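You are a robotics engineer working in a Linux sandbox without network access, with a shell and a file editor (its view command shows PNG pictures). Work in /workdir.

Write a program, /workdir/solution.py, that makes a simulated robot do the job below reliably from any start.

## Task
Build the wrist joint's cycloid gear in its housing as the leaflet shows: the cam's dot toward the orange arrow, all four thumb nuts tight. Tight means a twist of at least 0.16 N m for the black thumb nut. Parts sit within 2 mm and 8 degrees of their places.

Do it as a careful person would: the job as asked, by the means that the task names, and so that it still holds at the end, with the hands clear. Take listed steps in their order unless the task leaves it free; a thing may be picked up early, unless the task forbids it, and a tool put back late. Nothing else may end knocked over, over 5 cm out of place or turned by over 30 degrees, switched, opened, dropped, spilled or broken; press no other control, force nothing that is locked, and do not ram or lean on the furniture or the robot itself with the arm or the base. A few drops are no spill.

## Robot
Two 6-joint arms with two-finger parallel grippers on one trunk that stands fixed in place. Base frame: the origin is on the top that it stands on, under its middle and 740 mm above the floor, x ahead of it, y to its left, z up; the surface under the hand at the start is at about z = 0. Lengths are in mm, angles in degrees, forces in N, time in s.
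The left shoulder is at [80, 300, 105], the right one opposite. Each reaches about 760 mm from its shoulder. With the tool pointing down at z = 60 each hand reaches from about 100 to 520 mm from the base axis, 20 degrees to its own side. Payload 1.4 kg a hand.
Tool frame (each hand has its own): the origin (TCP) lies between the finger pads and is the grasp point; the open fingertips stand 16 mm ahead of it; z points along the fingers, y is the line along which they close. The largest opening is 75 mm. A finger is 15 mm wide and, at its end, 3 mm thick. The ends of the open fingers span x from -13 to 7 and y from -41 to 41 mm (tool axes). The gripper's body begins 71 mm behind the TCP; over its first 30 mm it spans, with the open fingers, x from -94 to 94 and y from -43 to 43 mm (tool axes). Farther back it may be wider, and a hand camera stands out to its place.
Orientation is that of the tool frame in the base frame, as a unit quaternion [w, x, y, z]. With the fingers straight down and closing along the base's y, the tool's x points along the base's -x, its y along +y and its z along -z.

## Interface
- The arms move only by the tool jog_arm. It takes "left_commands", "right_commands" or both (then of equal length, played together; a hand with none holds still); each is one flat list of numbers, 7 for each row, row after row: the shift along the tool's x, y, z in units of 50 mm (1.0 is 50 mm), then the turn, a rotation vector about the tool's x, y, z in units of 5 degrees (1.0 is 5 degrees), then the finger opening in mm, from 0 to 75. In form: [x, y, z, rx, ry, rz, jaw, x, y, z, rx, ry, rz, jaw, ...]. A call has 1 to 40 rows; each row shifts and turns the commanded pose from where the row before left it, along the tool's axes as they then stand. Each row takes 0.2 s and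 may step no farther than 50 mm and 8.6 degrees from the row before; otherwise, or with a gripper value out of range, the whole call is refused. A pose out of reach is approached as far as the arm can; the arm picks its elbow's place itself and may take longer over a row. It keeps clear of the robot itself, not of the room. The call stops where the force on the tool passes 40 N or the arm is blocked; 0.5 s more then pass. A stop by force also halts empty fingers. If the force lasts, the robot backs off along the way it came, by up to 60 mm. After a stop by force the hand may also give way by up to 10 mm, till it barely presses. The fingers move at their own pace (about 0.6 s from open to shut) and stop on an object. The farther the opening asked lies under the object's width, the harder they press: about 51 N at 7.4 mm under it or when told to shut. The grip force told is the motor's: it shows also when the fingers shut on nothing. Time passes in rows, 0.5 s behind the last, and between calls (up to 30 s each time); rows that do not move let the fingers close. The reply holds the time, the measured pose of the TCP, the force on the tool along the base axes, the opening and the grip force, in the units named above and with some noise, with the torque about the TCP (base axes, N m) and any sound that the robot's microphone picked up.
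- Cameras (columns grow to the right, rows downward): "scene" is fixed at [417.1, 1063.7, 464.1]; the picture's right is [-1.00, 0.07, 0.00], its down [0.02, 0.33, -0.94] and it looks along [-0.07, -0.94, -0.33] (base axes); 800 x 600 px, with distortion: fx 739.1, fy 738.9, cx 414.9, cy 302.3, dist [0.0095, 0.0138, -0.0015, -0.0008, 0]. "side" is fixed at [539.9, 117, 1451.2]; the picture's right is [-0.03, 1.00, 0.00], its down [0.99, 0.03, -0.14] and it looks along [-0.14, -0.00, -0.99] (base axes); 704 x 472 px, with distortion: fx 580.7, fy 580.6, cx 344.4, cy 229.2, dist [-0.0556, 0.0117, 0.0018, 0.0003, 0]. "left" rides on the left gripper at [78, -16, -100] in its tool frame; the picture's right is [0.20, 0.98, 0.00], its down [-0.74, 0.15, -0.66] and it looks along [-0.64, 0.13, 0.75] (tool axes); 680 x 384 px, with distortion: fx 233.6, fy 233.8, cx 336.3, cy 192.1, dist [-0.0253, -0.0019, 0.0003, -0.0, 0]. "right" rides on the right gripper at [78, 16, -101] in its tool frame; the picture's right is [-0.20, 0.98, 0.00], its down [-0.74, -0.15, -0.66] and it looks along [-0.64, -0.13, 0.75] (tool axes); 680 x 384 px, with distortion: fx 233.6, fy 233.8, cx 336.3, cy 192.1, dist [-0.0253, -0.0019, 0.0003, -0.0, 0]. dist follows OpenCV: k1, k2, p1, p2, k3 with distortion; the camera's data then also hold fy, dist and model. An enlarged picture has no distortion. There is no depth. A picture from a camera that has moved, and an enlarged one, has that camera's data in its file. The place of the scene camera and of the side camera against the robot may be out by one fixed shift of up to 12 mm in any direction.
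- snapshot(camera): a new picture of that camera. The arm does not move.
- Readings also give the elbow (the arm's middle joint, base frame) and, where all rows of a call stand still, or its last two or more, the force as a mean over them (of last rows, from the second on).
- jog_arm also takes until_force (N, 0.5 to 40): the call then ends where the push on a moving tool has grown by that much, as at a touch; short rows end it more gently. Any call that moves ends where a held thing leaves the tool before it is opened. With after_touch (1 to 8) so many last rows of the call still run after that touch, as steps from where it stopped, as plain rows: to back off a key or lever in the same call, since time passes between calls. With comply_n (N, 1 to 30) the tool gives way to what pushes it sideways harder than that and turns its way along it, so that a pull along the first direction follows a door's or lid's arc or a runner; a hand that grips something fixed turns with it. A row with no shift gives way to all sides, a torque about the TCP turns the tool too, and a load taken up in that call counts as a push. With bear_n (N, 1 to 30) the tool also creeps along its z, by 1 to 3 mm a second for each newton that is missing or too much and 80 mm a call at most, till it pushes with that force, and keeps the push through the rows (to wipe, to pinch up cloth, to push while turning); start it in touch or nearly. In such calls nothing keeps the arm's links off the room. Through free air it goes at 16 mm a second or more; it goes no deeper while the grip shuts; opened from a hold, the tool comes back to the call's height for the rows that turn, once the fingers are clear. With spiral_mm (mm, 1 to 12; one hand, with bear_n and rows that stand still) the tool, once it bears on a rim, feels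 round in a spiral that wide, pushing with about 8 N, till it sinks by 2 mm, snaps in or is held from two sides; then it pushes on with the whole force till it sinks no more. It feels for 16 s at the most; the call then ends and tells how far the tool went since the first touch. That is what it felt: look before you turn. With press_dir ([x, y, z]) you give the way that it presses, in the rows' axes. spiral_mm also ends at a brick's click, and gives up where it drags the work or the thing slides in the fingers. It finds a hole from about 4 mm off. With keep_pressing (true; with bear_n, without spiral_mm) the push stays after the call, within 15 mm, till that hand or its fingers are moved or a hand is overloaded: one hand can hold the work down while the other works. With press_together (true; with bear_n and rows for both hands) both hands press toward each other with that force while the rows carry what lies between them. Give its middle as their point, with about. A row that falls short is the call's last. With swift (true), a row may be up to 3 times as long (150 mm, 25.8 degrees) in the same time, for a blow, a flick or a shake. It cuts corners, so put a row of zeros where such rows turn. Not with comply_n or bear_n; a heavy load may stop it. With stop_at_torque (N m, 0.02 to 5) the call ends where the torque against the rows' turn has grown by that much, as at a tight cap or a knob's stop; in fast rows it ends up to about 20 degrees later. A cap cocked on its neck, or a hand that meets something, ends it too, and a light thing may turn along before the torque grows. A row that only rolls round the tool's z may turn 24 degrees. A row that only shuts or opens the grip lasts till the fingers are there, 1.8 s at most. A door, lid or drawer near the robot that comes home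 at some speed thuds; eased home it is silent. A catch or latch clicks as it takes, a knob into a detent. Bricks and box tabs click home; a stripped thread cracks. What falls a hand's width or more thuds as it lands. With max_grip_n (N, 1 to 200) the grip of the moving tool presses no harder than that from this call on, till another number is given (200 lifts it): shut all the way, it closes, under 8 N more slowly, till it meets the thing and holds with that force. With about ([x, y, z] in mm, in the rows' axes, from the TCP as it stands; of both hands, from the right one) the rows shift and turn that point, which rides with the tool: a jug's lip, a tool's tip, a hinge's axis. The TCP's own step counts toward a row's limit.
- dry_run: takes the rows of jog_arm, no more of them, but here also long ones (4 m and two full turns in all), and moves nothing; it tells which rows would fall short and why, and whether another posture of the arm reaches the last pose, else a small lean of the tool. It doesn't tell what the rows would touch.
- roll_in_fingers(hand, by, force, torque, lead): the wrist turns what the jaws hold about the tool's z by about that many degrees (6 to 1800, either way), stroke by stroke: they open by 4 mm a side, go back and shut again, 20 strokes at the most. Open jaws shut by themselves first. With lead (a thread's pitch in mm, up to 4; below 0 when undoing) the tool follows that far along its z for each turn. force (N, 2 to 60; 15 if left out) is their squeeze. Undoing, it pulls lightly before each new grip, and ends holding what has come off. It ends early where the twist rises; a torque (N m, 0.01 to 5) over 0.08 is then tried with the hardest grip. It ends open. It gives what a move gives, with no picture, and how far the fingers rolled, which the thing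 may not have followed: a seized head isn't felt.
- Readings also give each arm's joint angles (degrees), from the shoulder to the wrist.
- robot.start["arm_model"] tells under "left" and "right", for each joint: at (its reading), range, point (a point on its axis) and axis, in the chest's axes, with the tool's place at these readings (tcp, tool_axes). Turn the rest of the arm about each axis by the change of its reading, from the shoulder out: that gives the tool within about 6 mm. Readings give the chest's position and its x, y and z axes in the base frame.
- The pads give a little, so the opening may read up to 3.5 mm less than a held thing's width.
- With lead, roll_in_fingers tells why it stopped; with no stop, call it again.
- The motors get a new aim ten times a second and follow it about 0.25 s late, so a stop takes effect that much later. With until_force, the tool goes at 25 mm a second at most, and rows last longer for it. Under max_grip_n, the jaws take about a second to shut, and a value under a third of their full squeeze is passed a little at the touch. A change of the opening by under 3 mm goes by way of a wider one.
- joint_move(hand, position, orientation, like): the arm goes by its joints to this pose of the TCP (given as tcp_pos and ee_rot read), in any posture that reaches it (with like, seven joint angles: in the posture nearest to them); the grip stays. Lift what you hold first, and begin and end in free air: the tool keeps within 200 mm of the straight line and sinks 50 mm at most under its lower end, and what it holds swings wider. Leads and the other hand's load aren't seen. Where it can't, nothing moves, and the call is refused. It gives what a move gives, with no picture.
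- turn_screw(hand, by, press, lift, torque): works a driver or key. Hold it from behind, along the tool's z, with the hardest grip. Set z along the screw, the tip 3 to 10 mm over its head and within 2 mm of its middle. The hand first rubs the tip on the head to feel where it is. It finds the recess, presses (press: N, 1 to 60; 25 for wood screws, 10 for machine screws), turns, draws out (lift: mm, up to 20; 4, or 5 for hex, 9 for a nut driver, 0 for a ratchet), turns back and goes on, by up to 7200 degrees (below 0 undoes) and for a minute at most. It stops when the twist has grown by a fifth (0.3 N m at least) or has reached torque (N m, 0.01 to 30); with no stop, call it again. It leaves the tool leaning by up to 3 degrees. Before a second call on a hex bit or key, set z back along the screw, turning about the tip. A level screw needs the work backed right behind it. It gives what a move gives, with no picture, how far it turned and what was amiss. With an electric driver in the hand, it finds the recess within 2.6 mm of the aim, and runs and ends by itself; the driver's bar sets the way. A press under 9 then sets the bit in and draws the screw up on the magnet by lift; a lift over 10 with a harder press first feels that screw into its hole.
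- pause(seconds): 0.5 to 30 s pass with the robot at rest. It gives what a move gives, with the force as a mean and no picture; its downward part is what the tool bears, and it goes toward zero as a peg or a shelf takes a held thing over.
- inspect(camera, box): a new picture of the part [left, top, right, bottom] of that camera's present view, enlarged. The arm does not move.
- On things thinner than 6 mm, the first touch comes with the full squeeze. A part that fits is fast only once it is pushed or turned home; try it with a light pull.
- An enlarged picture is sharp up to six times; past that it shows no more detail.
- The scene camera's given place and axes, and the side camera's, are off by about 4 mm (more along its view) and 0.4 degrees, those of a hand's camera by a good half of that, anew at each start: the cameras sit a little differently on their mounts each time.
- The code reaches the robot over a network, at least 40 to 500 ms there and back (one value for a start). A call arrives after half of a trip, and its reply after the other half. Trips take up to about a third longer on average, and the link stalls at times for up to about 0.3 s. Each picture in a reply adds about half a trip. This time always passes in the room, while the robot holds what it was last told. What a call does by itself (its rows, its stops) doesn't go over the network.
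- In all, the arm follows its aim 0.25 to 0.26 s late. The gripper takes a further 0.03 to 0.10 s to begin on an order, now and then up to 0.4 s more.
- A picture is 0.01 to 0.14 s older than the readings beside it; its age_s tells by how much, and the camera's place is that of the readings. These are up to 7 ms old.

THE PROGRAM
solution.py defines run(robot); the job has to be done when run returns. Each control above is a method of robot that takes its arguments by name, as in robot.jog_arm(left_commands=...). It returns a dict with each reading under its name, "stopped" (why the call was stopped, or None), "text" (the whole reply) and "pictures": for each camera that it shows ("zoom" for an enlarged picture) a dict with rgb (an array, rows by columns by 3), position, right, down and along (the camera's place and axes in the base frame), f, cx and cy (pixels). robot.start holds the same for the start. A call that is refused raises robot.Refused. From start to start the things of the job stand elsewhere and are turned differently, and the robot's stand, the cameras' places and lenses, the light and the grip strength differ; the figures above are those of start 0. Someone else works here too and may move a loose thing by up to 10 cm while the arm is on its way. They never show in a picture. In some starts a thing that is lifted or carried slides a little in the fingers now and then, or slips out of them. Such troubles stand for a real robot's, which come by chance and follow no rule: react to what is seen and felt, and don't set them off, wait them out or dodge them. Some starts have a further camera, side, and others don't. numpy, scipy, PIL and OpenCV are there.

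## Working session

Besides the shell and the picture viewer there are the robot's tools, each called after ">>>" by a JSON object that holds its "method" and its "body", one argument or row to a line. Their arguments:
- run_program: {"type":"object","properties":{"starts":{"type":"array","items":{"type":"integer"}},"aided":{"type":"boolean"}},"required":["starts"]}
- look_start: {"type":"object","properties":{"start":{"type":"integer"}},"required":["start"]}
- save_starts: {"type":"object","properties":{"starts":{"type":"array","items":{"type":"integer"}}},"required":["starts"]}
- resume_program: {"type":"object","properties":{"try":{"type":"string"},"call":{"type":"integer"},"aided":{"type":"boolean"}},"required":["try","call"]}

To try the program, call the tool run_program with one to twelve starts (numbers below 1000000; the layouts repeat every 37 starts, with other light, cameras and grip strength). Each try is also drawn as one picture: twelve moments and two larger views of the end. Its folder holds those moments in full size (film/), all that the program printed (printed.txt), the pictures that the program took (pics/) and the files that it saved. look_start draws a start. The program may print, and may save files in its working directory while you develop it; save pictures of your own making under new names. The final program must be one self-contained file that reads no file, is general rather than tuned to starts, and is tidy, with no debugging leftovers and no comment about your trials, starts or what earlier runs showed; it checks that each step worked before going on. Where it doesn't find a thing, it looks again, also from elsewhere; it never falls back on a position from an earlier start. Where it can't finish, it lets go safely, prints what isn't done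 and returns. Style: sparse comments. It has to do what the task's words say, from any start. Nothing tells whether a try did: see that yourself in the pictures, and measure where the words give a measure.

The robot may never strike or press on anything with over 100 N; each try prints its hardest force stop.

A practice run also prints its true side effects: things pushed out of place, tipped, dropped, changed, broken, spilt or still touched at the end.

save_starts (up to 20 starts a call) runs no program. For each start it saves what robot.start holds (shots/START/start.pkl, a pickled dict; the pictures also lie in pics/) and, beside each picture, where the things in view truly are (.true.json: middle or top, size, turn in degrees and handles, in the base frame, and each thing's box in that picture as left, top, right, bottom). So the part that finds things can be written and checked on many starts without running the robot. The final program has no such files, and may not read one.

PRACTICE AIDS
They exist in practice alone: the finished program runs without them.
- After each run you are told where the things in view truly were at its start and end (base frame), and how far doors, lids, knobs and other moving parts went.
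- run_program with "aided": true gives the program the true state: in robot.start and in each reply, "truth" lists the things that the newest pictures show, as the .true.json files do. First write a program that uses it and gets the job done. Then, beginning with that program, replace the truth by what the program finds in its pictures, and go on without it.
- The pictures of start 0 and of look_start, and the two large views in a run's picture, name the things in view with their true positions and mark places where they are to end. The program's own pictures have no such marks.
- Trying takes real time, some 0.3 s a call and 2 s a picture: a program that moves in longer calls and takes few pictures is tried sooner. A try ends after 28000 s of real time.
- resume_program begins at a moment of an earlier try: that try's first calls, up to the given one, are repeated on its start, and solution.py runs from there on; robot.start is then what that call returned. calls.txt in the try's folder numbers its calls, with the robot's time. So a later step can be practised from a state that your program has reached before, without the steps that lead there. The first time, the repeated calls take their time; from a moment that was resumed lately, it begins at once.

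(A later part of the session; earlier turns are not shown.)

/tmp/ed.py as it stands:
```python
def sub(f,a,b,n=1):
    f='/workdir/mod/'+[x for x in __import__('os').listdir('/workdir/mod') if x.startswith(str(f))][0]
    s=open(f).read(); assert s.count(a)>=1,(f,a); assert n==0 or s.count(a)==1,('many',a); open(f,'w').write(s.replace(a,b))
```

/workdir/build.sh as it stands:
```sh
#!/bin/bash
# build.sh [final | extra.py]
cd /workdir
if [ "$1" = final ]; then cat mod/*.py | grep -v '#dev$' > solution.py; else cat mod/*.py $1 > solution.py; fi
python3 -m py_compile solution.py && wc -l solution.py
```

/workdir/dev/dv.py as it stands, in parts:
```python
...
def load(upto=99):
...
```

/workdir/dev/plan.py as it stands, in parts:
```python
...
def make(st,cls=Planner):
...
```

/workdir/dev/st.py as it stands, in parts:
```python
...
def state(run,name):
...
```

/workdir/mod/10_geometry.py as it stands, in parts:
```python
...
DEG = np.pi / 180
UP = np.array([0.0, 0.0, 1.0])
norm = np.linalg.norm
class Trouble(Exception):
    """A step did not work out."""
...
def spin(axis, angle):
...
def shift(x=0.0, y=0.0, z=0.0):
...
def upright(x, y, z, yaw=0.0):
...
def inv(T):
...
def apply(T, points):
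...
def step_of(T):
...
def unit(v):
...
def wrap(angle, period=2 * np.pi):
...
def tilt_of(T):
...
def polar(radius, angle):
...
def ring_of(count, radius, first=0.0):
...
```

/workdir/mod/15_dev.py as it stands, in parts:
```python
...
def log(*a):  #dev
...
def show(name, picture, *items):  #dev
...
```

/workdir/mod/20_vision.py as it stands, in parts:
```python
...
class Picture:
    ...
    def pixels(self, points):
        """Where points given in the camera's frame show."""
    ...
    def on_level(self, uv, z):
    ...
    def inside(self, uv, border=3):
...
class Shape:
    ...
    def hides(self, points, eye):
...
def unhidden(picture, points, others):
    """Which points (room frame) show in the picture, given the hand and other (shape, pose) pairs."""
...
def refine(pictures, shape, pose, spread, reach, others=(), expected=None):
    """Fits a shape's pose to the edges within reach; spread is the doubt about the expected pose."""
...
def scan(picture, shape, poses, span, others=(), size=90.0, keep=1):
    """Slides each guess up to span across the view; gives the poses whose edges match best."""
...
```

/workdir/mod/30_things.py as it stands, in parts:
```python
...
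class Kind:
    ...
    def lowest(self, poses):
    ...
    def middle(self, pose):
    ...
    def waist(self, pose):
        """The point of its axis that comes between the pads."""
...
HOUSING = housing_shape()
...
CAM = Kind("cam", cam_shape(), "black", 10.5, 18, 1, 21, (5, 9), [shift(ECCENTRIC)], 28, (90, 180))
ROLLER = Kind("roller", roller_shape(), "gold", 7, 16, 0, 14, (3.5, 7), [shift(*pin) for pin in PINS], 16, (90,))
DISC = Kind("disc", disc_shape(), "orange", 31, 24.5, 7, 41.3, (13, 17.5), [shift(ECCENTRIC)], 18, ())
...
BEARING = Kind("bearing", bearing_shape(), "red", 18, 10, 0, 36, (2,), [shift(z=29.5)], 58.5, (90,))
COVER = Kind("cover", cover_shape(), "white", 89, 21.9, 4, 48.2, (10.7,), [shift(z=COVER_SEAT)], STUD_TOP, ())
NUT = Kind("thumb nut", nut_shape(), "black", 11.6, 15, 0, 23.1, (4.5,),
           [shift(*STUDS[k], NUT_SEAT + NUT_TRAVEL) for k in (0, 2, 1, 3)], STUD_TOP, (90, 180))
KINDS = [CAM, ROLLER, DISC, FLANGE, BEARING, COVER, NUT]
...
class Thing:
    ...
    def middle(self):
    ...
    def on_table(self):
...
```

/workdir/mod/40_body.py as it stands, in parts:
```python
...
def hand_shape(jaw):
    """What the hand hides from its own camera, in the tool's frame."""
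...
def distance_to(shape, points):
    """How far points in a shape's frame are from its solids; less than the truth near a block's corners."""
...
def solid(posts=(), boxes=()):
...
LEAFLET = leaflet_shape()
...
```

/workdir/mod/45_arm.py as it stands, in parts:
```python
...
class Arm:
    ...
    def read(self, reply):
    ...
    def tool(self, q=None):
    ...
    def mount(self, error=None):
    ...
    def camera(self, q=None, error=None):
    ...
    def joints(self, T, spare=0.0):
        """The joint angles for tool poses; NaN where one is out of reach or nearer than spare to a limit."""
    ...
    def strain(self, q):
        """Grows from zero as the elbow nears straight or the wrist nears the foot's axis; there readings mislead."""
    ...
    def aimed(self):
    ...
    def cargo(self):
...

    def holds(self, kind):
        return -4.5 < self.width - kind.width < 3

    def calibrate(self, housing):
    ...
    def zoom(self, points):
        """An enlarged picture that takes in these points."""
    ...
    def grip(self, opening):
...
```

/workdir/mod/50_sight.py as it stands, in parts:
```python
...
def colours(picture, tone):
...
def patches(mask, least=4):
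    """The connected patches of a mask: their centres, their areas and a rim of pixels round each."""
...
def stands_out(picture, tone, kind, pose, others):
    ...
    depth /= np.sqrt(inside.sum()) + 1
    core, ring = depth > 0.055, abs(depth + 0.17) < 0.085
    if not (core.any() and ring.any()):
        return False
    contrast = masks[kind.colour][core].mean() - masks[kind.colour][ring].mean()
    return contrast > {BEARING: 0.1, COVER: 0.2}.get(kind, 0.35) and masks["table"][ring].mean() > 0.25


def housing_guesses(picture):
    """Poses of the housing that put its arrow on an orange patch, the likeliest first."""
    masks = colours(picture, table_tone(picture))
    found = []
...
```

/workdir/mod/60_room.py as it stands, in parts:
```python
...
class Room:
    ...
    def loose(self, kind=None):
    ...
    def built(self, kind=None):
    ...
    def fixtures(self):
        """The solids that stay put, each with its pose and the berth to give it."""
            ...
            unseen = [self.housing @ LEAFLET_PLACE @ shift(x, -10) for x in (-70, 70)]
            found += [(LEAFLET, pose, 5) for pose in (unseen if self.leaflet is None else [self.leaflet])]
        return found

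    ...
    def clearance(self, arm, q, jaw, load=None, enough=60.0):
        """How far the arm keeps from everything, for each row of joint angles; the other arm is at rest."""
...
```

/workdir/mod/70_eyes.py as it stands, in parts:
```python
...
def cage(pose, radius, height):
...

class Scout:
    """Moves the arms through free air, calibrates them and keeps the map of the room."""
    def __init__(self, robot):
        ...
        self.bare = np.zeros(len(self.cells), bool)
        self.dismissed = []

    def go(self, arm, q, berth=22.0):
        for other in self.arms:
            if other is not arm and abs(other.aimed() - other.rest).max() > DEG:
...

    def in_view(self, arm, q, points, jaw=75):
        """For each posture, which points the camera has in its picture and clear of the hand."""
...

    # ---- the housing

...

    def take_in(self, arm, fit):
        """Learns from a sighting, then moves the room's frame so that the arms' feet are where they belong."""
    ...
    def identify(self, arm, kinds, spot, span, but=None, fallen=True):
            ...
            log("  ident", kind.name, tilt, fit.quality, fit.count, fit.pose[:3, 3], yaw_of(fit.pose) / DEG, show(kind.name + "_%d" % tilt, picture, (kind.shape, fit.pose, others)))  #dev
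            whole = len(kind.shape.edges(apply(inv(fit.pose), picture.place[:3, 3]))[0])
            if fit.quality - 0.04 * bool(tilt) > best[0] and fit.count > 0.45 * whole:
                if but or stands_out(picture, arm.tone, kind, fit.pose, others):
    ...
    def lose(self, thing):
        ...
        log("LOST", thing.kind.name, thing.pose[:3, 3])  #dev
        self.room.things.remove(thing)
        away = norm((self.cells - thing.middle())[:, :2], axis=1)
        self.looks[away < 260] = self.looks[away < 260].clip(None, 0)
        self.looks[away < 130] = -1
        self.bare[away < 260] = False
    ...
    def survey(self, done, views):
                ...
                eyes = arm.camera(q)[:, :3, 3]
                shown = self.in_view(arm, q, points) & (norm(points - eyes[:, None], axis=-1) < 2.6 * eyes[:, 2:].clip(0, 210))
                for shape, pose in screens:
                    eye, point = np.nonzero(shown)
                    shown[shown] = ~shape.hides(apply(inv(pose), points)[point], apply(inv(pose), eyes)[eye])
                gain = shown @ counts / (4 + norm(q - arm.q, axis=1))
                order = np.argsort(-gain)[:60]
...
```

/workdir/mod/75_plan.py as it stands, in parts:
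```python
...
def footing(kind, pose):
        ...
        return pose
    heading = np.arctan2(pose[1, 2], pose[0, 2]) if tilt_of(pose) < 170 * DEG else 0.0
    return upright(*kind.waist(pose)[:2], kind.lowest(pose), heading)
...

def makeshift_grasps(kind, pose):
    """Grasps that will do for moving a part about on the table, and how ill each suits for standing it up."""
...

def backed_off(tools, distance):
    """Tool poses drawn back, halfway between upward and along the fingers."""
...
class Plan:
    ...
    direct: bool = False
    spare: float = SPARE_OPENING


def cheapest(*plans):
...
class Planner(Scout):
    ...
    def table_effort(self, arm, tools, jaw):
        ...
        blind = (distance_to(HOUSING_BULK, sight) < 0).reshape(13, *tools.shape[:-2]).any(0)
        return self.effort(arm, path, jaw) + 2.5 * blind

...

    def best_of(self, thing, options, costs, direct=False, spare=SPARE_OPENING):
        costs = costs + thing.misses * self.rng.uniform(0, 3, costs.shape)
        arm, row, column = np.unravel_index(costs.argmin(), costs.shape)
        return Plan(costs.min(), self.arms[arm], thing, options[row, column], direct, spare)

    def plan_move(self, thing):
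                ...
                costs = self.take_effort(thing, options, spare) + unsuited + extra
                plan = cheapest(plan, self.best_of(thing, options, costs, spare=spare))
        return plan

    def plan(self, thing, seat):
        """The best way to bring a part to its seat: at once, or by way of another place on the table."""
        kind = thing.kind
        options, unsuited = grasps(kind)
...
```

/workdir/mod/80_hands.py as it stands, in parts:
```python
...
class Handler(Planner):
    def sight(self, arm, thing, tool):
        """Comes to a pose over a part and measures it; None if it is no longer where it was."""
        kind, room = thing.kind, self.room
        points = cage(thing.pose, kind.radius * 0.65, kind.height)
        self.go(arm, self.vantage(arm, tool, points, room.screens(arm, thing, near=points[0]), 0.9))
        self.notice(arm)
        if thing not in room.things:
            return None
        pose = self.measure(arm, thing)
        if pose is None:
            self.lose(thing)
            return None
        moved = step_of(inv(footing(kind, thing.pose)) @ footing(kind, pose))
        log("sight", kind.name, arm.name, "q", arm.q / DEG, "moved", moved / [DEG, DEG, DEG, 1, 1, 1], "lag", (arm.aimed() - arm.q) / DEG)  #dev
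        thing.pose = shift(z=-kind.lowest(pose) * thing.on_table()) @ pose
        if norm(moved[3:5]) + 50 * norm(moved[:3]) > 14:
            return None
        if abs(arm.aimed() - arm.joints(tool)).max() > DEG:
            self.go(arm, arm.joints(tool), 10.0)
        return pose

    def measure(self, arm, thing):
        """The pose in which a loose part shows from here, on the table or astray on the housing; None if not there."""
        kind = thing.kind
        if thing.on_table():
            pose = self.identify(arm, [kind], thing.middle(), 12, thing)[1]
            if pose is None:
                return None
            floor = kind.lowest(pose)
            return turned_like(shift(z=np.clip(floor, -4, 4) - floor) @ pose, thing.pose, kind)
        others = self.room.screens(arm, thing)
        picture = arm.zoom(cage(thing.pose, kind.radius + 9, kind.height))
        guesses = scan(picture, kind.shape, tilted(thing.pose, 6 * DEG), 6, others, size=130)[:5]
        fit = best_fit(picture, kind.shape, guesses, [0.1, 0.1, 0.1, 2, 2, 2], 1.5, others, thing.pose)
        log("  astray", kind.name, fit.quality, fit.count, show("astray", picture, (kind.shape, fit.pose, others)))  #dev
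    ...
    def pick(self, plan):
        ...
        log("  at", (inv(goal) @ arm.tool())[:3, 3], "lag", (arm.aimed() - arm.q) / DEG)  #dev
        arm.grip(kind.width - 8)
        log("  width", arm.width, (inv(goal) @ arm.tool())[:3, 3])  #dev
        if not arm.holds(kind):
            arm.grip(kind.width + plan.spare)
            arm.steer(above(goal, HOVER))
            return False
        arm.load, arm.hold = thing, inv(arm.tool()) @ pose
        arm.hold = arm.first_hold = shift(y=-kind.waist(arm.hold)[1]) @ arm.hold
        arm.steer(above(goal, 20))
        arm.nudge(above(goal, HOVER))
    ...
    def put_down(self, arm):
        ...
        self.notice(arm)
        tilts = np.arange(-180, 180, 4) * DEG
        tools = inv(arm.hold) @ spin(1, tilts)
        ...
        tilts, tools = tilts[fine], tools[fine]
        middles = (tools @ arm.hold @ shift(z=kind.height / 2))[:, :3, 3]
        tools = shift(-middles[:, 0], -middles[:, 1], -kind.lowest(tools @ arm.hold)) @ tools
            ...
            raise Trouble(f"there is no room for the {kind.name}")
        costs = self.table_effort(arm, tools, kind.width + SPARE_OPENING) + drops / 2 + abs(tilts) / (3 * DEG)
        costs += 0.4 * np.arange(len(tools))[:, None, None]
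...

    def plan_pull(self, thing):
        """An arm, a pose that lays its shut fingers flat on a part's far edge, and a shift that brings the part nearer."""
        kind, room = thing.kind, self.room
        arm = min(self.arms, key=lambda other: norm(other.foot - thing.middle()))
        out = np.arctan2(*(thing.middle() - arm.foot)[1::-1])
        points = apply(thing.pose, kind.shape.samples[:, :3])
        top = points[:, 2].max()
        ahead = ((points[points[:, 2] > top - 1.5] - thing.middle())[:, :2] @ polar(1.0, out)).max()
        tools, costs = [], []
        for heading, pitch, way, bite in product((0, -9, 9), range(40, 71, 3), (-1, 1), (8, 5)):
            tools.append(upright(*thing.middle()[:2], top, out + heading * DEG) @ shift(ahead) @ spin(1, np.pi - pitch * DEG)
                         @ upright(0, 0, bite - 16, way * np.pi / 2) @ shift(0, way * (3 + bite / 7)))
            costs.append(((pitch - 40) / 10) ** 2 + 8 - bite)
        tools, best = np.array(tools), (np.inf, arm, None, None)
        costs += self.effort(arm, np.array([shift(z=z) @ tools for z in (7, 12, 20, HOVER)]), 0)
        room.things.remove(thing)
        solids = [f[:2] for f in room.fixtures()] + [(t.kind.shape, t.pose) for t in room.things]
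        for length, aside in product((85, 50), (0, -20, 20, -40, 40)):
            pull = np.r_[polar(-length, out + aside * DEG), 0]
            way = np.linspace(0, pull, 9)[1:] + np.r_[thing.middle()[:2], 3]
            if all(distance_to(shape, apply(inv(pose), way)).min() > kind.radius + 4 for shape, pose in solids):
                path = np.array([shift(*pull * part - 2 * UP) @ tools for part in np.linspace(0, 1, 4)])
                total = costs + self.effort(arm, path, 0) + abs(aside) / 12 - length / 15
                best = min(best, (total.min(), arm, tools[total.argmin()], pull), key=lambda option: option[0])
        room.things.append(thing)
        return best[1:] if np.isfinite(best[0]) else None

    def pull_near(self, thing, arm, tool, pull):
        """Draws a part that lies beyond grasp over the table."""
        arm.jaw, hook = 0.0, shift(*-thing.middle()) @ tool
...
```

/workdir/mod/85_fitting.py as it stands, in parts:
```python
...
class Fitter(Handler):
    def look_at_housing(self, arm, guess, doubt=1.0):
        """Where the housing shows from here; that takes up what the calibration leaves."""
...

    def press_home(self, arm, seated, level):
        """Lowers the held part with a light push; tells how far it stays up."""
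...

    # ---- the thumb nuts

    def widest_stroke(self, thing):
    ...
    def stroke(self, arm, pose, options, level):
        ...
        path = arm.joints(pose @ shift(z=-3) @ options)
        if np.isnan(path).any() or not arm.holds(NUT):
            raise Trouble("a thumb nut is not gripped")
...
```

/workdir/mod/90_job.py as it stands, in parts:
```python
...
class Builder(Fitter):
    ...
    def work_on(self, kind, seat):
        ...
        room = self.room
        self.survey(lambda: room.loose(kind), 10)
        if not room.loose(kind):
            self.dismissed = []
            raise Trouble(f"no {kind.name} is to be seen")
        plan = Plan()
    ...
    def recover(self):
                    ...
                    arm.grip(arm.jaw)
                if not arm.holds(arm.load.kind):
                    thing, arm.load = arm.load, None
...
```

View /workdir/v/a.png

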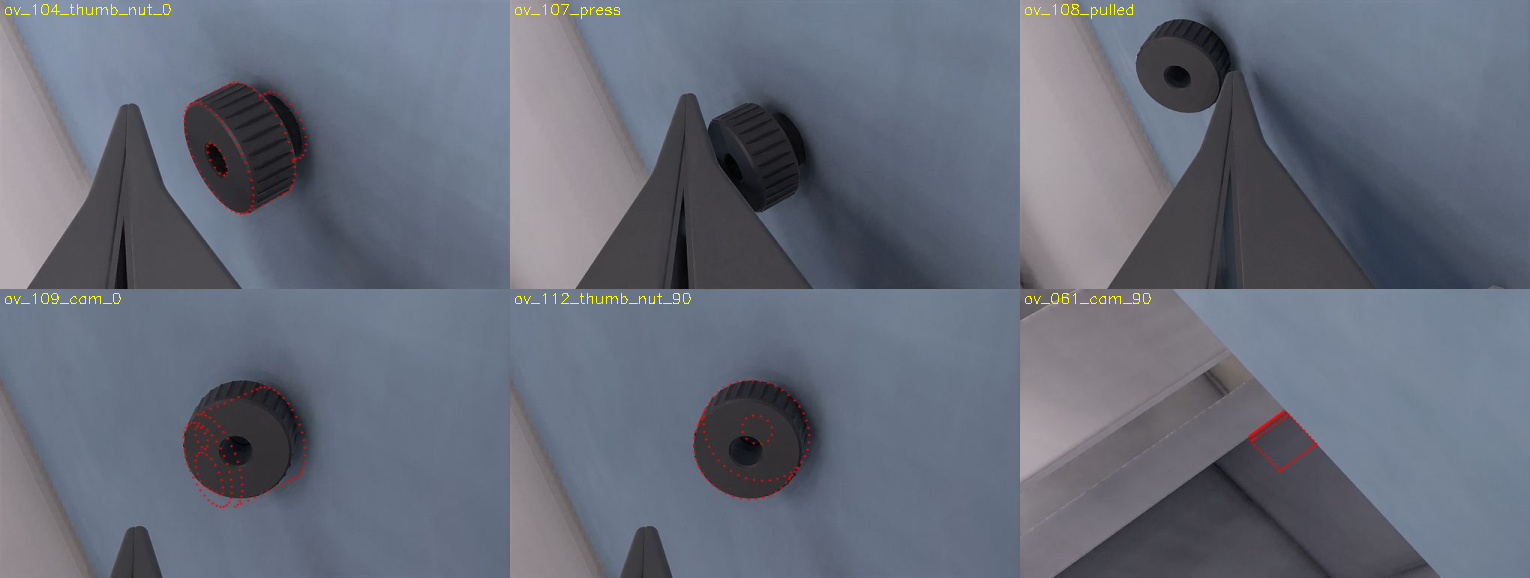

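```bash
cd /workdir && cat > dev/slips.py <<'E'
import sys,re,glob
for f in sorted(sum((glob.glob(f'/workdir/runs/{r}_start*/log.txt') for r in sys.argv[1:]),[])):
    L=open(f).read().split('\n'); tg=0; n=sum('  width' in l for l in L); last=-99
    for i,l in enumerate(L):
        if '  width' in l: tg=float(l[:6])
        if ('TROUBLE' in l and ('left the' in l)) and float(l[:6])>last+5:
            last=float(l[:6]); lost=next((x for x in L[i:i+8] if 'LOST' in x),''); kind=lost[17:].split('[')[0].strip()
            found=next((j for j in range(i,len(L)) if 'blob' in L[j] and L[j].endswith(kind)),None)
            idn=[x for x in L[found-8:found] if 'ident '+kind in x] if found else []
            best=max(idn,key=lambda x:float(x.split(kind)[1].split()[1]))[11:80] if idn else None
            print(f.split('/')[3],n,'grasps; t',last,'after %.1f s'%(last-tg),lost[17:],'->',found and L[found][:6],best)
        if 'SLID' in l: print(f.split('/')[3],l)
E
python3 dev/slips.py 016 017; python3 mont.py v/a.png 3 0.75 runs/017_start5/ov_08[5689]*.jpg $(ls runs/017_start5/pics/*left.png | tail -1) $(ls runs/017_start5/pics/*right.png | tail -1); grep -B3 "442.2\|blob gold \[44" runs/017_start5/log.txt | head -12 | cut -c1-150
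```

```text
016_start18  572.9  195   SLID [-0.08  0.06 -2.22 -0.13 -0.07  5.12]
016_start18 20 grasps; t 762.1 after 8.0 s disc [362.14 -64.82 126.77] ->  766.4    ident disc 0 0.79 410 [216.17 -78.43   1.48] 9.43 234
016_start18 20 grasps; t 1008.5 after 3.1 s thumb nut [ 478.58 -375.41   45.13] -> None None
016_start18 1043.3  287   SLID [-0.17 -0.25  0.32  0.12  1.14 -0.39]
016_start28 12 grasps; t 755.3 after 8.6 s disc [ 296.94 -108.08  140.03] ->  759.8    ident disc 0 0.87 374 [ 217.29 -118.6     1.81] 35.74 203
016_start32  860.8  261   SLID [-0.25  0.02 -0.24  1.07 -0.68 -1.47]
016_start5 9 grasps; t 276.6 after 3.3 s cam [273.49   5.28  18.63] -> None None
016_start7  954.2  250   SLID [-0.1   0.66  4.77  5.6  -0.7  -1.3 ]
017_start36 2 grasps; t 136.6 after 10.9 s roller [173.57 152.6   15.46] ->  145.2    ident roller 90 0.84 130 [180.78 176.03   8.06] -102.47 70
 148.3   59 blob white [ -71.85 -246.27    9.  ] None
 148.3   59 survey right [ 51.88  -8.15  85.02  72.44 -17.43 105.34] ['roller']
 153.8   59 survey right [43.24 -3.76 92.66 77.64  9.87 25.11] ['roller']
 157.6   60   ident roller 0 0.82 111 [442.21 133.94  -2.72] -0.0 78
 157.6   60   ident roller 90 0.51 138 [435.72 129.11   5.96] 2.75 79
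 157.6   60 blob gold [444.39 125.89   8.  ] roller
--
 167.5   63 blob black [505.28  83.99   9.  ] None
 167.5   63   ident roller 0 0.0 0 [0. 0. 0.] 0.0 88
 167.5   63   ident roller 90 0.0 0 [-8.  0.  8.] 0.0 89
 167.5   63 LOST roller [442.21 133.94   0.  ]
```

View /workdir/v/a.png

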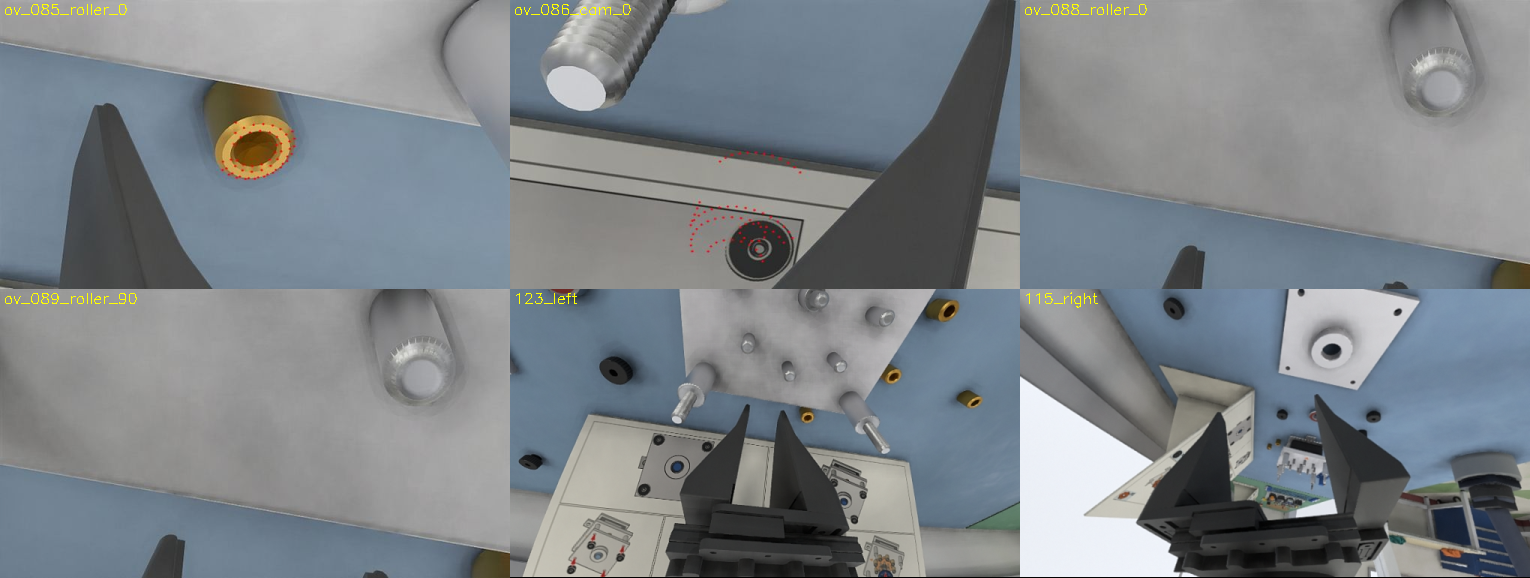

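```bash
cd /workdir && cat > dev/bl.py <<'E'
from plan import *
for st in map(int,sys.argv[1:]):
    P=make(st); room=P.room; out=[]
    for t in room.loose():
        h=abs(apply(inv(room.housing),t.middle())[:2]).max()
        if h>88: continue
        for other in [o for o in room.things if KINDS.index(o.kind)<KINDS.index(t.kind)]: room.things.remove(other)
        options,uns=makeshift_grasps(t.kind,t.pose); res=[]
        for spare in (10,6):
            best=[np.inf,np.inf]
            for arm in P.arms:
                tools=t.pose@options; path=np.array([backed_off(tools,d) for d in (0,5,20,HOVER)]); c=(P.effort(arm,path,t.kind.width+spare)+uns).ravel()
                eyes=(path[-1]@arm.mount())[...,:3,3].reshape(-1,3); pts=cage(t.pose,t.kind.radius*.8,t.kind.height); back=inv(room.housing)
                vis=1-HOUSING.hides(np.tile(apply(back,pts),(len(eyes),1)),np.repeat(apply(back,eyes),16,0)).reshape(-1,16).mean(1)
                best=np.minimum(best,[c.min(),np.where(vis>.6,c,np.inf).min()])
            res.append('%.1f/%.1f'%tuple(best))
        out.append('%s h%d '%(t.kind.name[:3],h)+' '.join(res))
    if out: print(st,*out,sep=' | ',flush=True)
E
cd dev; (python3 bl.py 4 5 6 11 12 14 15 16 17 19 & python3 bl.py 20 22 23 25 26 30 32 36; wait)
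```

```text
20 | rol h82 0.3/1.9 1.3/1.7
4 | rol h82 0.3/0.3 1.2/1.2
22 | fla h85 0.3/0.3 0.9/1.0
5 | rol h69 4.1/inf 3.8/inf
23 | rol h70 0.3/1.5 1.4/2.3
6 | rol h72 1.4/1.4 2.4/2.4
11 | rol h87 0.6/2.0 1.5/2.1
25 | rol h74 0.7/1.7 1.7/2.3 | rol h76 1.5/inf 2.1/inf
12 | bea h81 0.4/2.0 1.1/2.0
26 | rol h82 0.8/0.8 1.6/2.0
14 | rol h80 0.3/1.3 1.2/2.1
15 | rol h72 1.2/1.7 2.1/2.5
16 | rol h79 0.3/0.3 1.2/1.3
30 | rol h79 0.6/0.6 1.7/1.7 | rol h81 0.3/2.6 1.3/3.1
17 | rol h76 1.1/inf 1.5/inf
19 | rol h84 0.9/0.9 1.6/1.6
32 | rol h80 0.6/0.6 1.5/1.5 | bea h86 0.3/2.3 1.1/1.5
36 | rol h71 1.2/1.6 2.0/2.4 | rol h78 0.6/1.0 1.6/2.0
```

```bash
cd /workdir && cp -r mod /tmp/mod_v17 && cat > /tmp/e3.py <<'E'
import sys; sys.path.insert(0,'/tmp')
from ed import sub
def cut(n,a,b,new):
    import glob
    f=glob.glob('/workdir/mod/%d_*'%n)[0]; s=open(f).read(); i=s.index(a); j=s.index(b,i+1) if b else len(s); open(f,'w').write(s[:i]+new+s[j:])
sub(30,'STUD_TOP, (90, 180))','STUD_TOP, (54, 90, 180))')
sub(60,'(LEAFLET, pose, 5)','(LEAFLET, pose, 1)')
sub(45,'''    def holds(self, kind):
        return -4.5 < self.width - kind.width < 3
''','''    def holds(self):
        return self.width > self.jaw + 3.3
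''')
cut(50,'    core, ring = depth','def housing_guesses','''    core, ring = depth > 0.055, abs(depth + 0.17) < 0.085
    v, u = np.nonzero(ring)
    if not core.any() or len(u) == 0:
        return False
    table = masks["table"][v, u][::5][unhidden(picture, picture.on_level(np.c_[u, v][::5], 1), others)]
    contrast = masks[kind.colour][core].mean() - masks[kind.colour][ring].mean()
    return contrast > {BEARING: 0.1, COVER: 0.2}.get(kind, 0.35) and table.sum() > 0.55 * len(table)


''')
# ---- looking
sub(70,'''class Scout:''','''def fit_fallen(picture, kind, middle, span, others):
    """The best fit of a part that may lie in any way, with its middle up to span from the line of sight to a point."""
    step = 20 if kind.radius < 20 else 14
    most = {ROLLER: 90, BEARING: 90, DISC: 45, COVER: 45}.get(kind, 180)
    turns = np.arange(0, 360 / kind.folds, 90 if kind is CAM else 1000 / (kind.radius + 40)) if kind.folds else [0]
    poses = [upright(*middle, heading) @ spin(1, tilt) @ upright(0, 0, -kind.height / 2, turn * DEG - heading)
             for tilt in np.linspace(0, most, round(most / step) + 1) * DEG
             for heading in np.linspace(0, 2 * np.pi, int(360 * np.sin(tilt) / step) + 1, endpoint=False) for turn in turns]
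    guesses = scan(picture, kind.shape, poses, span, others, size=50 + kind.radius)[:10]
    guesses = climb(picture, kind.shape, guesses, 2 + kind.radius / 8, others)
    return best_fit(picture, kind.shape, guesses, [0.15, 0.15, 0.15, 6, 6, 6], 1 + kind.radius / 25, others)


def well_seen(picture, kind, fit):
    return fit.count > 0.45 * len(kind.shape.edges(apply(inv(fit.pose), picture.place[:3, 3]))[0])


class Scout:''')
sub(70,'''        self.dismissed = []

''','''        self.dismissed = []
        self.fallen = []

''')
cut(70,'    def in_view(self','    # ---- the housing','''    def in_view(self, arm, q, points, jaw=75, screens=()):
        """For each posture, which points the camera has in its picture, clear of the hand and the screens."""
        back, eyes = inv(arm.tool(q)), arm.camera(q)[:, :3, 3]
        local = points @ back[:, :3, :3].swapaxes(1, 2) + back[:, None, :3, 3]
        seen = apply(inv(arm.mount()), local)
        shown = arm.lens.inside(arm.lens.pixels(seen), 12) & (seen[..., 2] > 50)
        for shape, pose in [(hand_shape(jaw), np.eye(4))] + [arm.cargo()] * bool(arm.load):
            shown[shown] = ~shape.hides(apply(inv(pose), local[shown]), apply(inv(pose), arm.mount()[:3, 3]))
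        for shape, pose in screens:
            eye, point = np.nonzero(shown)
            shown[shown] = ~shape.hides(apply(inv(pose), points)[point], apply(inv(pose), eyes)[eye])
        return shown

    def vantage(self, arm, tool, points, screens, share):
        """The nearest posture, with the tool turned as given, from which that share of the points shows."""
        steps = np.array([(0, 0, z) for z in (0, 35, 80)]
                         + [(*step, z) for far in (25, 50, 90) for step in ring_of(8, far) for z in (0, 35, 80)])
        steps = steps[np.argsort(norm(steps, axis=1))]
        best = (-np.inf, arm.joints(tool))
        for step, q in zip(steps, arm.joints(shift(*steps.T) @ tool, 2 * DEG)):
            score = share - 0.002 * norm(step)
            if score <= best[0]:
                break
            if np.isnan(q).any() or (step.any() and self.room.clearance(arm, q, arm.jaw, arm.cargo())[0] < 7):
                continue
            score -= max(share - self.in_view(arm, q[None], points, arm.jaw, screens).mean(), 0)
            score -= 0.1 * max(arm.strain(q) - arm.strain(best[1]), 0)
            best = max(best, (score, q), key=lambda option: option[0])
        return best[1]

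    def take_outlook(self, points, screens, spent=()):
        """Brings the arm that has the best close view of points near the housing there; spent are places to avoid."""
        options = []
        for arm in self.arms:
            q, clear = self.viewpoints(arm, 9000, 22.0)
            q = q[norm(arm.camera(q)[:, :3, 3] - points.mean(0), axis=1) < 340]
            eyes = arm.camera(q)[:, :3, 3]
            score = 8 * self.in_view(arm, q, points, arm.jaw, screens).mean(1) - 0.3 * norm(q - arm.q, axis=1)
            score += 3 * self.in_view(arm, q, cage(self.room.housing, 60, 30), arm.jaw).mean(1)
            rays = eyes - points.mean(0)
            score += 2 * unit(rays)[:, 2] - norm(rays, axis=1) / 90
            for eye in spent:
                score -= 4 * np.exp(-(norm(eyes - eye, axis=1) / 110) ** 2)
            order = np.argsort(-score)[:80]
            options += [(score[k], arm, q[k]) for k in order[clear(q[order])][:1]] if len(q) else []
        if not options:
            raise Trouble("there is no view of the housing")
        _, arm, q = max(options, key=lambda option: option[0])
        self.go(arm, q)
        return arm

''')
sub(70,'''            whole = len(kind.shape.edges(apply(inv(fit.pose), picture.place[:3, 3]))[0])
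            if fit.quality - 0.04 * bool(tilt) > best[0] and fit.count > 0.45 * whole:''','''            if fit.quality - 0.04 * bool(tilt) > best[0] and well_seen(picture, kind, fit):''')
sub(70,'''                shown = self.in_view(arm, q, points) & (norm(points - eyes[:, None], axis=-1) < 2.6 * eyes[:, 2:].clip(0, 210))
                for shape, pose in screens:
                    eye, point = np.nonzero(shown)
                    shown[shown] = ~shape.hides(apply(inv(pose), points)[point], apply(inv(pose), eyes)[eye])
                gain = shown @ counts''','''                near = norm(points - eyes[:, None], axis=-1) < 2.6 * eyes[:, 2:].clip(0, 210)
                gain = (near & self.in_view(arm, q, points, 75, screens)) @ counts''')
sub(70,'''        self.room.things.remove(thing)
        away =''','''        self.room.things.remove(thing)
        if not thing.on_table() and norm((thing.middle() - self.room.housing[:3, 3])[:2]) < 150:
            self.fallen.append(thing.kind)
        away =''')
# move look_at_housing and misfit to the scout
s=open('/workdir/mod/85_fitting.py').read()
i=s.index('    def look_at_housing'); j=s.index('    def press_home'); look=s[i:j]; s=s[:i]+s[j:]
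open('/workdir/mod/85_fitting.py','w').write(s)
sub(70,'    def take_in(self',look+'    def take_in(self')
# ---- planning
cut(75,'def makeshift_grasps','def backed_off','''def makeshift_grasps(kind, pose, rough=False):
    """Grasps for moving a part about, and how ill each suits for standing it up; rough ones come from any side."""
    if stands(pose):
        options, unsuited = grasps(kind, ALL_PITCHES, (0, -3, 3), (*kind.tips, kind.height - 5.5))
        return options, 0.3 * unsuited
    tip = max(2.5, kind.waist(pose)[2] - kind.lowest(pose) - 7)
    turns = np.arange(0, 360, 15 if rough or tilt_of(pose) > 165 * DEG else 180) * DEG
    options = np.array([grasp(tip + rise, pitch, turns) for rise in (0, 3) for pitch in ALL_PITCHES])
    high = np.repeat([0, 1.5], len(ALL_PITCHES))[:, None]
    if rough:
        return options, high + 2 * np.sin(2 * turns) ** 2
    holds = inv(footing(kind, pose) @ options) @ pose
    left = np.min([tilt_of(grasp(0, pitch, 0) @ holds) for pitch in ALL_PITCHES[1:-1]], 0)
    return options, high + (left - left.min()) / (5 * DEG)


''')
sub(75,'if tilt_of(pose) < 170 * DEG else 0.0','if tilt_of(pose) < 165 * DEG else 0.0')
sub(75,'''    spare: float = SPARE_OPENING
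''','''    spare: float = SPARE_OPENING
    rough: bool = False
''')
sub(75,'+ 2.5 * blind','+ 3.5 * blind')
sub(75,'direct=False, spare=SPARE_OPENING):','direct=False, spare=SPARE_OPENING, rough=False):')
sub(75,'options[row, column], direct, spare)','options[row, column], direct, spare, rough)')
sub(75,'''                plan = cheapest(plan, self.best_of(thing, options, costs, spare=spare))
''','''                plan = cheapest(plan, self.best_of(thing, options, costs, spare=spare))
        if plan.cost > 9 and not stands(thing.pose) and thing.kind.radius < 20:
            options, unsuited = makeshift_grasps(thing.kind, thing.pose, True)
            costs = self.take_effort(thing, options, 12) + unsuited + 8 + 3 * thing.moves
            plan = cheapest(plan, self.best_of(thing, options, costs, spare=12, rough=True))
''')
# ---- hands
cut(80,'    def sight(self','    def measure(self','''    def sight(self, arm, thing, tool):
        """Comes to a pose over a part and measures it; None if it is no longer where it was."""
        kind, room = thing.kind, self.room
        points = cage(thing.pose, kind.radius * 0.65, kind.height)
        screens = room.screens(arm, thing, near=points[0])
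        q, looker = self.vantage(arm, tool, points, screens, 0.9), arm
        by_housing = norm(thing.middle() - room.housing[:3, 3]) < 150
        blind = by_housing and self.in_view(arm, q[None], points, arm.jaw, screens).mean() < 0.55
        if blind:
            looker = self.take_outlook(points, screens)
        else:
            self.go(arm, q)
        self.notice(looker)
        if thing not in room.things:
            return None
        pose = self.measure(looker, thing)
        if pose is None:
            self.lose(thing)
            return None
        if blind:
            correction = room.housing @ inv(self.look_at_housing(looker, room.housing))
            pose = correction @ pose
            ray = kind.middle(pose) - (correction @ looker.camera())[:3, 3]
            pose = shift(*-ray * thing.on_table() * kind.lowest(pose) / ray[2]) @ pose
        moved = step_of(inv(footing(kind, thing.pose)) @ footing(kind, pose))
        log("sight", kind.name, arm.name, "blind" * blind, "q", arm.q / DEG, "moved", moved / [DEG, DEG, DEG, 1, 1, 1], "lag", (arm.aimed() - arm.q) / DEG)  #dev
        thing.pose = shift(z=-kind.lowest(pose) * thing.on_table()) @ pose
        if norm(moved[3:5]) + 50 * norm(moved[:3]) > 14:
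            return None
        if abs(arm.aimed() - arm.joints(tool)).max() > DEG:
            self.go(arm, arm.joints(tool), 15.0 if blind else 10.0)
        return self.look_at_housing(arm, room.housing) @ inv(room.housing) @ pose if blind else pose

''')
sub(80,'''        arm.grip(kind.width - 8)
        log("  width", arm.width, (inv(goal) @ arm.tool())[:3, 3])  #dev
        if not arm.holds(kind):
            arm.grip(kind.width + plan.spare)
''','''        arm.grip((min(kind.width, kind.height) if plan.rough else kind.width) - 8)
        log("  width", arm.width, (inv(goal) @ arm.tool())[:3, 3])  #dev
        if not arm.holds() or arm.width > kind.width + (8 if plan.rough else 3):
            arm.grip(max(kind.width, arm.width) + plan.spare)
''')
sub(80,'''        arm.hold = arm.first_hold = shift(y=-kind.waist(arm.hold)[1]) @ arm.hold
''','''        arm.hold = shift(y=-kind.waist(arm.hold)[1]) @ arm.hold
        arm.first_hold = None if plan.rough else arm.hold
''')
sub(80,'''        if not arm.holds(kind):
            raise Trouble(f"the {kind.name} has left the fingers")
''','''        if not arm.holds():
            raise Trouble(f"the {kind.name} has left the fingers")
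        if arm.first_hold is None:
            return
''')
cut(80,'        tilts = np.arange(-180','        middles =','''        axis = arm.hold[:3, 2]
        pitches = wrap(np.arctan2(-axis[0], -axis[2]) + np.arange(0, 360, 4) * DEG)
        tools = spin(1, np.pi - pitches[abs(pitches - 6 * DEG) < 58 * DEG])
        tilts = tilt_of(tools @ arm.hold)
''')
sub(80,'drops / 2 + abs(tilts) / (3 * DEG)','drops / 2 + tilts / (4 * DEG)')
cut(80,'    def plan_pull(self','    def pull_near(self','''    def plan_pull(self, thing):
        """An arm, a pose that lays its shut fingers on a part's far edge, and a shift that brings the part nearer."""
        kind, room, middle = thing.kind, self.room, thing.middle()
        arm = min(self.arms, key=lambda other: norm(other.foot - middle))
        out = np.arctan2(*(middle - arm.foot)[1::-1])
        points = apply(thing.pose, kind.shape.samples[:, :3])
        points = points[norm(points - middle, axis=1) < 30]
        rolls = (-105, -90, -75, -60, 60, 75, 90, 105)
        heading, pitch, roll, bite = np.array(list(product(range(-36, 37, 4), range(43, 74, 3), rolls, (8, 5)))).T
        edges = points[(points @ np.c_[polar(0.3, out + heading * DEG), np.ones(len(heading))].T).argmax(0)]
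        tools = (upright(*edges.T, out + heading * DEG) @ spin(1, np.pi - pitch * DEG) @ upright(0, 0, bite - 16, roll * DEG)
                 @ shift(np.interp(abs(roll), (75, 90, 105), (-6, 0, 7)), np.sign(roll) * (3 + bite / 7)))
        costs = ((pitch - 40) / 10) ** 2 + 8 - bite + abs(abs(roll) - 90) / 15
        room.things.remove(thing)
        costs += self.effort(arm, np.array([shift(z=z) @ tools for z in (-1, 0, 18, HOVER)]), 0)
        order = np.argsort(costs)[:25]
        solids = [f[:2] for f in room.fixtures()] + [(t.kind.shape, t.pose) for t in room.things]
        best = (np.inf, arm, None, None)
        for length, aside in product((85, 50), range(-45, 46, 15)):
            pull = np.r_[polar(-length, out + aside * DEG), 0]
            way = np.linspace(0, pull, 9)[1:] + np.r_[middle[:2], 3]
            if all(distance_to(shape, apply(inv(pose), way)).min() > kind.radius + 4 for shape, pose in solids):
                path = np.array([shift(*pull * part - UP) @ tools[order] for part in np.linspace(0, 1, 5)])
                total = costs[order] + self.effort(arm, path, 0) + ((aside - heading[order]) / 10) ** 2 - length / 15
                best = min(best, (total.min(), arm, tools[order][total.argmin()], pull), key=lambda option: option[0])
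        room.things.append(thing)
        return best[1:] if np.isfinite(best[0]) else None

''')
sub(85,'not arm.holds(NUT)','not arm.holds()')
sub(90,'not arm.holds(arm.load.kind)','not arm.holds()')
# ---- search on the housing
sub(85,'''    # ---- the thumb nuts
''','''    # ---- parts that fell on the housing

    def search_gear(self, kind):
        """Looks over the housing from several sides for a missing part."""
        room, spent = self.room, []
        for _ in range(3):
            arm = self.take_outlook(cage(room.housing @ shift(z=20), 55, 30), [f[:2] for f in room.fixtures()], spent)
            spent.append(arm.camera()[:3, 3])
            self.notice(arm)
            if kind not in self.missing():
                return
            housing = self.look_at_housing(arm, room.housing)
            pose = self.find_on_gear(arm, kind, housing)
            if pose is not None:
                thing = Thing(kind, room.housing @ inv(housing) @ pose)
                room.things.append(thing)
                return self.take_as_seated(thing)

    def find_on_gear(self, arm, kind, housing):
        room, seen = self.room, housing @ inv(self.room.housing)
        parts = [(t.kind, seen @ t.pose) for t in room.things if norm(t.middle() - housing[:3, 3]) < 170]
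        others = [(HOUSING, housing)] + [(other.shape, pose) for other, pose in parts]
        picture = arm.zoom(cage(housing, 130 if kind is COVER else 88, 65))
        eye = picture.place[:3, 3]
        if kind is COVER:
            fit = max((fit_fallen(picture, kind, apply(housing, z * UP), 75, []) for z in (35, 62)), key=merit)
            log("  fallen", kind.name, fit.quality, fit.count, show("fallen", picture, (kind.shape, fit.pose)))  #dev
            return fit.pose if fit.quality > 0.65 else None
        mask = colours(picture, arm.tone)[kind.colour]
        v, u = np.nonzero(mask)
        spots = picture.on_level(np.c_[u, v], housing[2, 3] + 1) if len(u) else np.zeros((0, 3))
        over = solid(boxes=[([-70, -70, 0], [70, 70, 60])]).hides(apply(inv(housing), spots), apply(inv(housing), eye))
        mask[v, u] = over & unhidden(picture, spots, [(o.shape, pose) for o, pose in parts if o.colour == kind.colour])
        pixel = norm(eye - housing[:3, 3]) / picture.f
        mask = cv2.morphologyEx(mask.astype("u1"), cv2.MORPH_OPEN, np.ones((int(1.5 / pixel) + 1,) * 2, "u1"))
        mask = cv2.morphologyEx(mask, cv2.MORPH_CLOSE, np.ones((int(kind.radius / 2 / pixel) + 1,) * 2, "u1"))
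        for centre, _, _ in sorted(patches(mask, 0.3 * (kind.radius / pixel) ** 2), key=lambda patch: -patch[1])[:3]:
            ray = np.vstack([picture.on_level([centre], housing[2, 3] + z) for z in range(75, -20, -2)])
            gaps = np.min([distance_to(shape, apply(inv(pose), ray)) for shape, pose in others], 0)
            middle = ray[(gaps < min(kind.radius, kind.height / 2)).argmax() or -1]
            close = arm.zoom(cage(shift(*middle - 12 * UP), 1.7 * kind.radius + 8, 24))
            fit = fit_fallen(close, kind, middle, 5 + kind.radius / 2, [])
            fit = refine([close], kind.shape, fit.pose, [0.1, 0.1, 0.1, 4, 4, 4], 1.0, others)
            log("  fallen", kind.name, fit.quality, fit.count, apply(inv(housing), kind.middle(fit.pose)), tilt_of(fit.pose) / DEG, apply(inv(housing), middle), show("fallen", close, (kind.shape, fit.pose, others)))  #dev
            if fit.quality > 0.7 and well_seen(close, kind, fit):
                return fit.pose
        return None

    def take_as_seated(self, thing):
        """Counts a part as built in if it has dropped into a free seat."""
        kind, room = thing.kind, self.room
        for seat in set(range(len(kind.seats))) - {t.seat for t in room.built(kind)}:
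            place = room.housing @ kind.seats[seat]
            pose = turned_like(thing.pose, place, kind)
            miss = step_of(inv(place) @ pose)
            if norm(miss[3:5]) < 2 and abs(miss[5]) < 3 and norm(miss[:3]) < 6 * DEG:
                thing.seat, thing.pose = seat, place

    # ---- the thumb nuts
''')
sub(90,'''        self.survey(lambda: room.loose(kind), 10)
        if not room.loose(kind):
            self.dismissed = []
''','''        if self.fallen:
            return self.search_gear(self.fallen.pop())
        self.survey(lambda: room.loose(kind), 10)
        if not room.loose(kind):
            self.dismissed, self.fallen = [], [kind]
''')
E
python3 /tmp/e3.py && ./build.sh && cat > /tmp/t.py <<'E'
import sys; sys.path.insert(0,'/workdir/dev')
from st import *
for st in (34,18,32,23,21,28):
    b=state(f'017_start{st}','survey'); room=b.room; t0=time.time()
    t=max([t for t in room.loose() if t.kind is not CAM],key=lambda t:min(norm(a.foot-t.middle()) for a in b.arms))
    r=b.plan_pull(t); print(st,t.kind.name,r and (180-tilt_of(r[1])/DEG,r[0].joints(r[1])/DEG,r[2]),round(time.time()-t0,1))
E
python3 /tmp/t.py
```

```text
2325 solution.py
34 disc (np.float64(63.999999999999986), array([-11.95,  72.4 ,  43.23,   1.42,  20.9 , -89.46]), array([-70.84,  46.98,   0.  ])) 2.0
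18 thumb nut (np.float64(67.00000000000001), array([   7.99,   73.23,   43.22,    1.18,  -36.47, -106.81]), array([-36.91, -33.73,   0.  ])) 1.0
32 thumb nut (np.float64(67.00000000000001), array([   9.13,   75.89,   37.58,    1.45,  -29.21, -104.07]), array([-37.3 , -33.29,   0.  ])) 1.1
23 thumb nut (np.float64(61.0), array([  5.46,  68.31,  48.67,   1.4 , -14.72,  81.79]), array([-44.73, -22.34,   0.  ])) 2.8
21 thumb nut (np.float64(61.0), array([  4.57,  67.47,  50.89,   2.6 ,  -7.95, -94.28]), array([-80.97, -25.87,   0.  ])) 2.8
28 bearing (np.float64(61.0), array([  9.9 ,  70.91,  45.12,   4.02, -14.89, -99.33]), array([-77.37, -35.19,   0.  ])) 2.5
```

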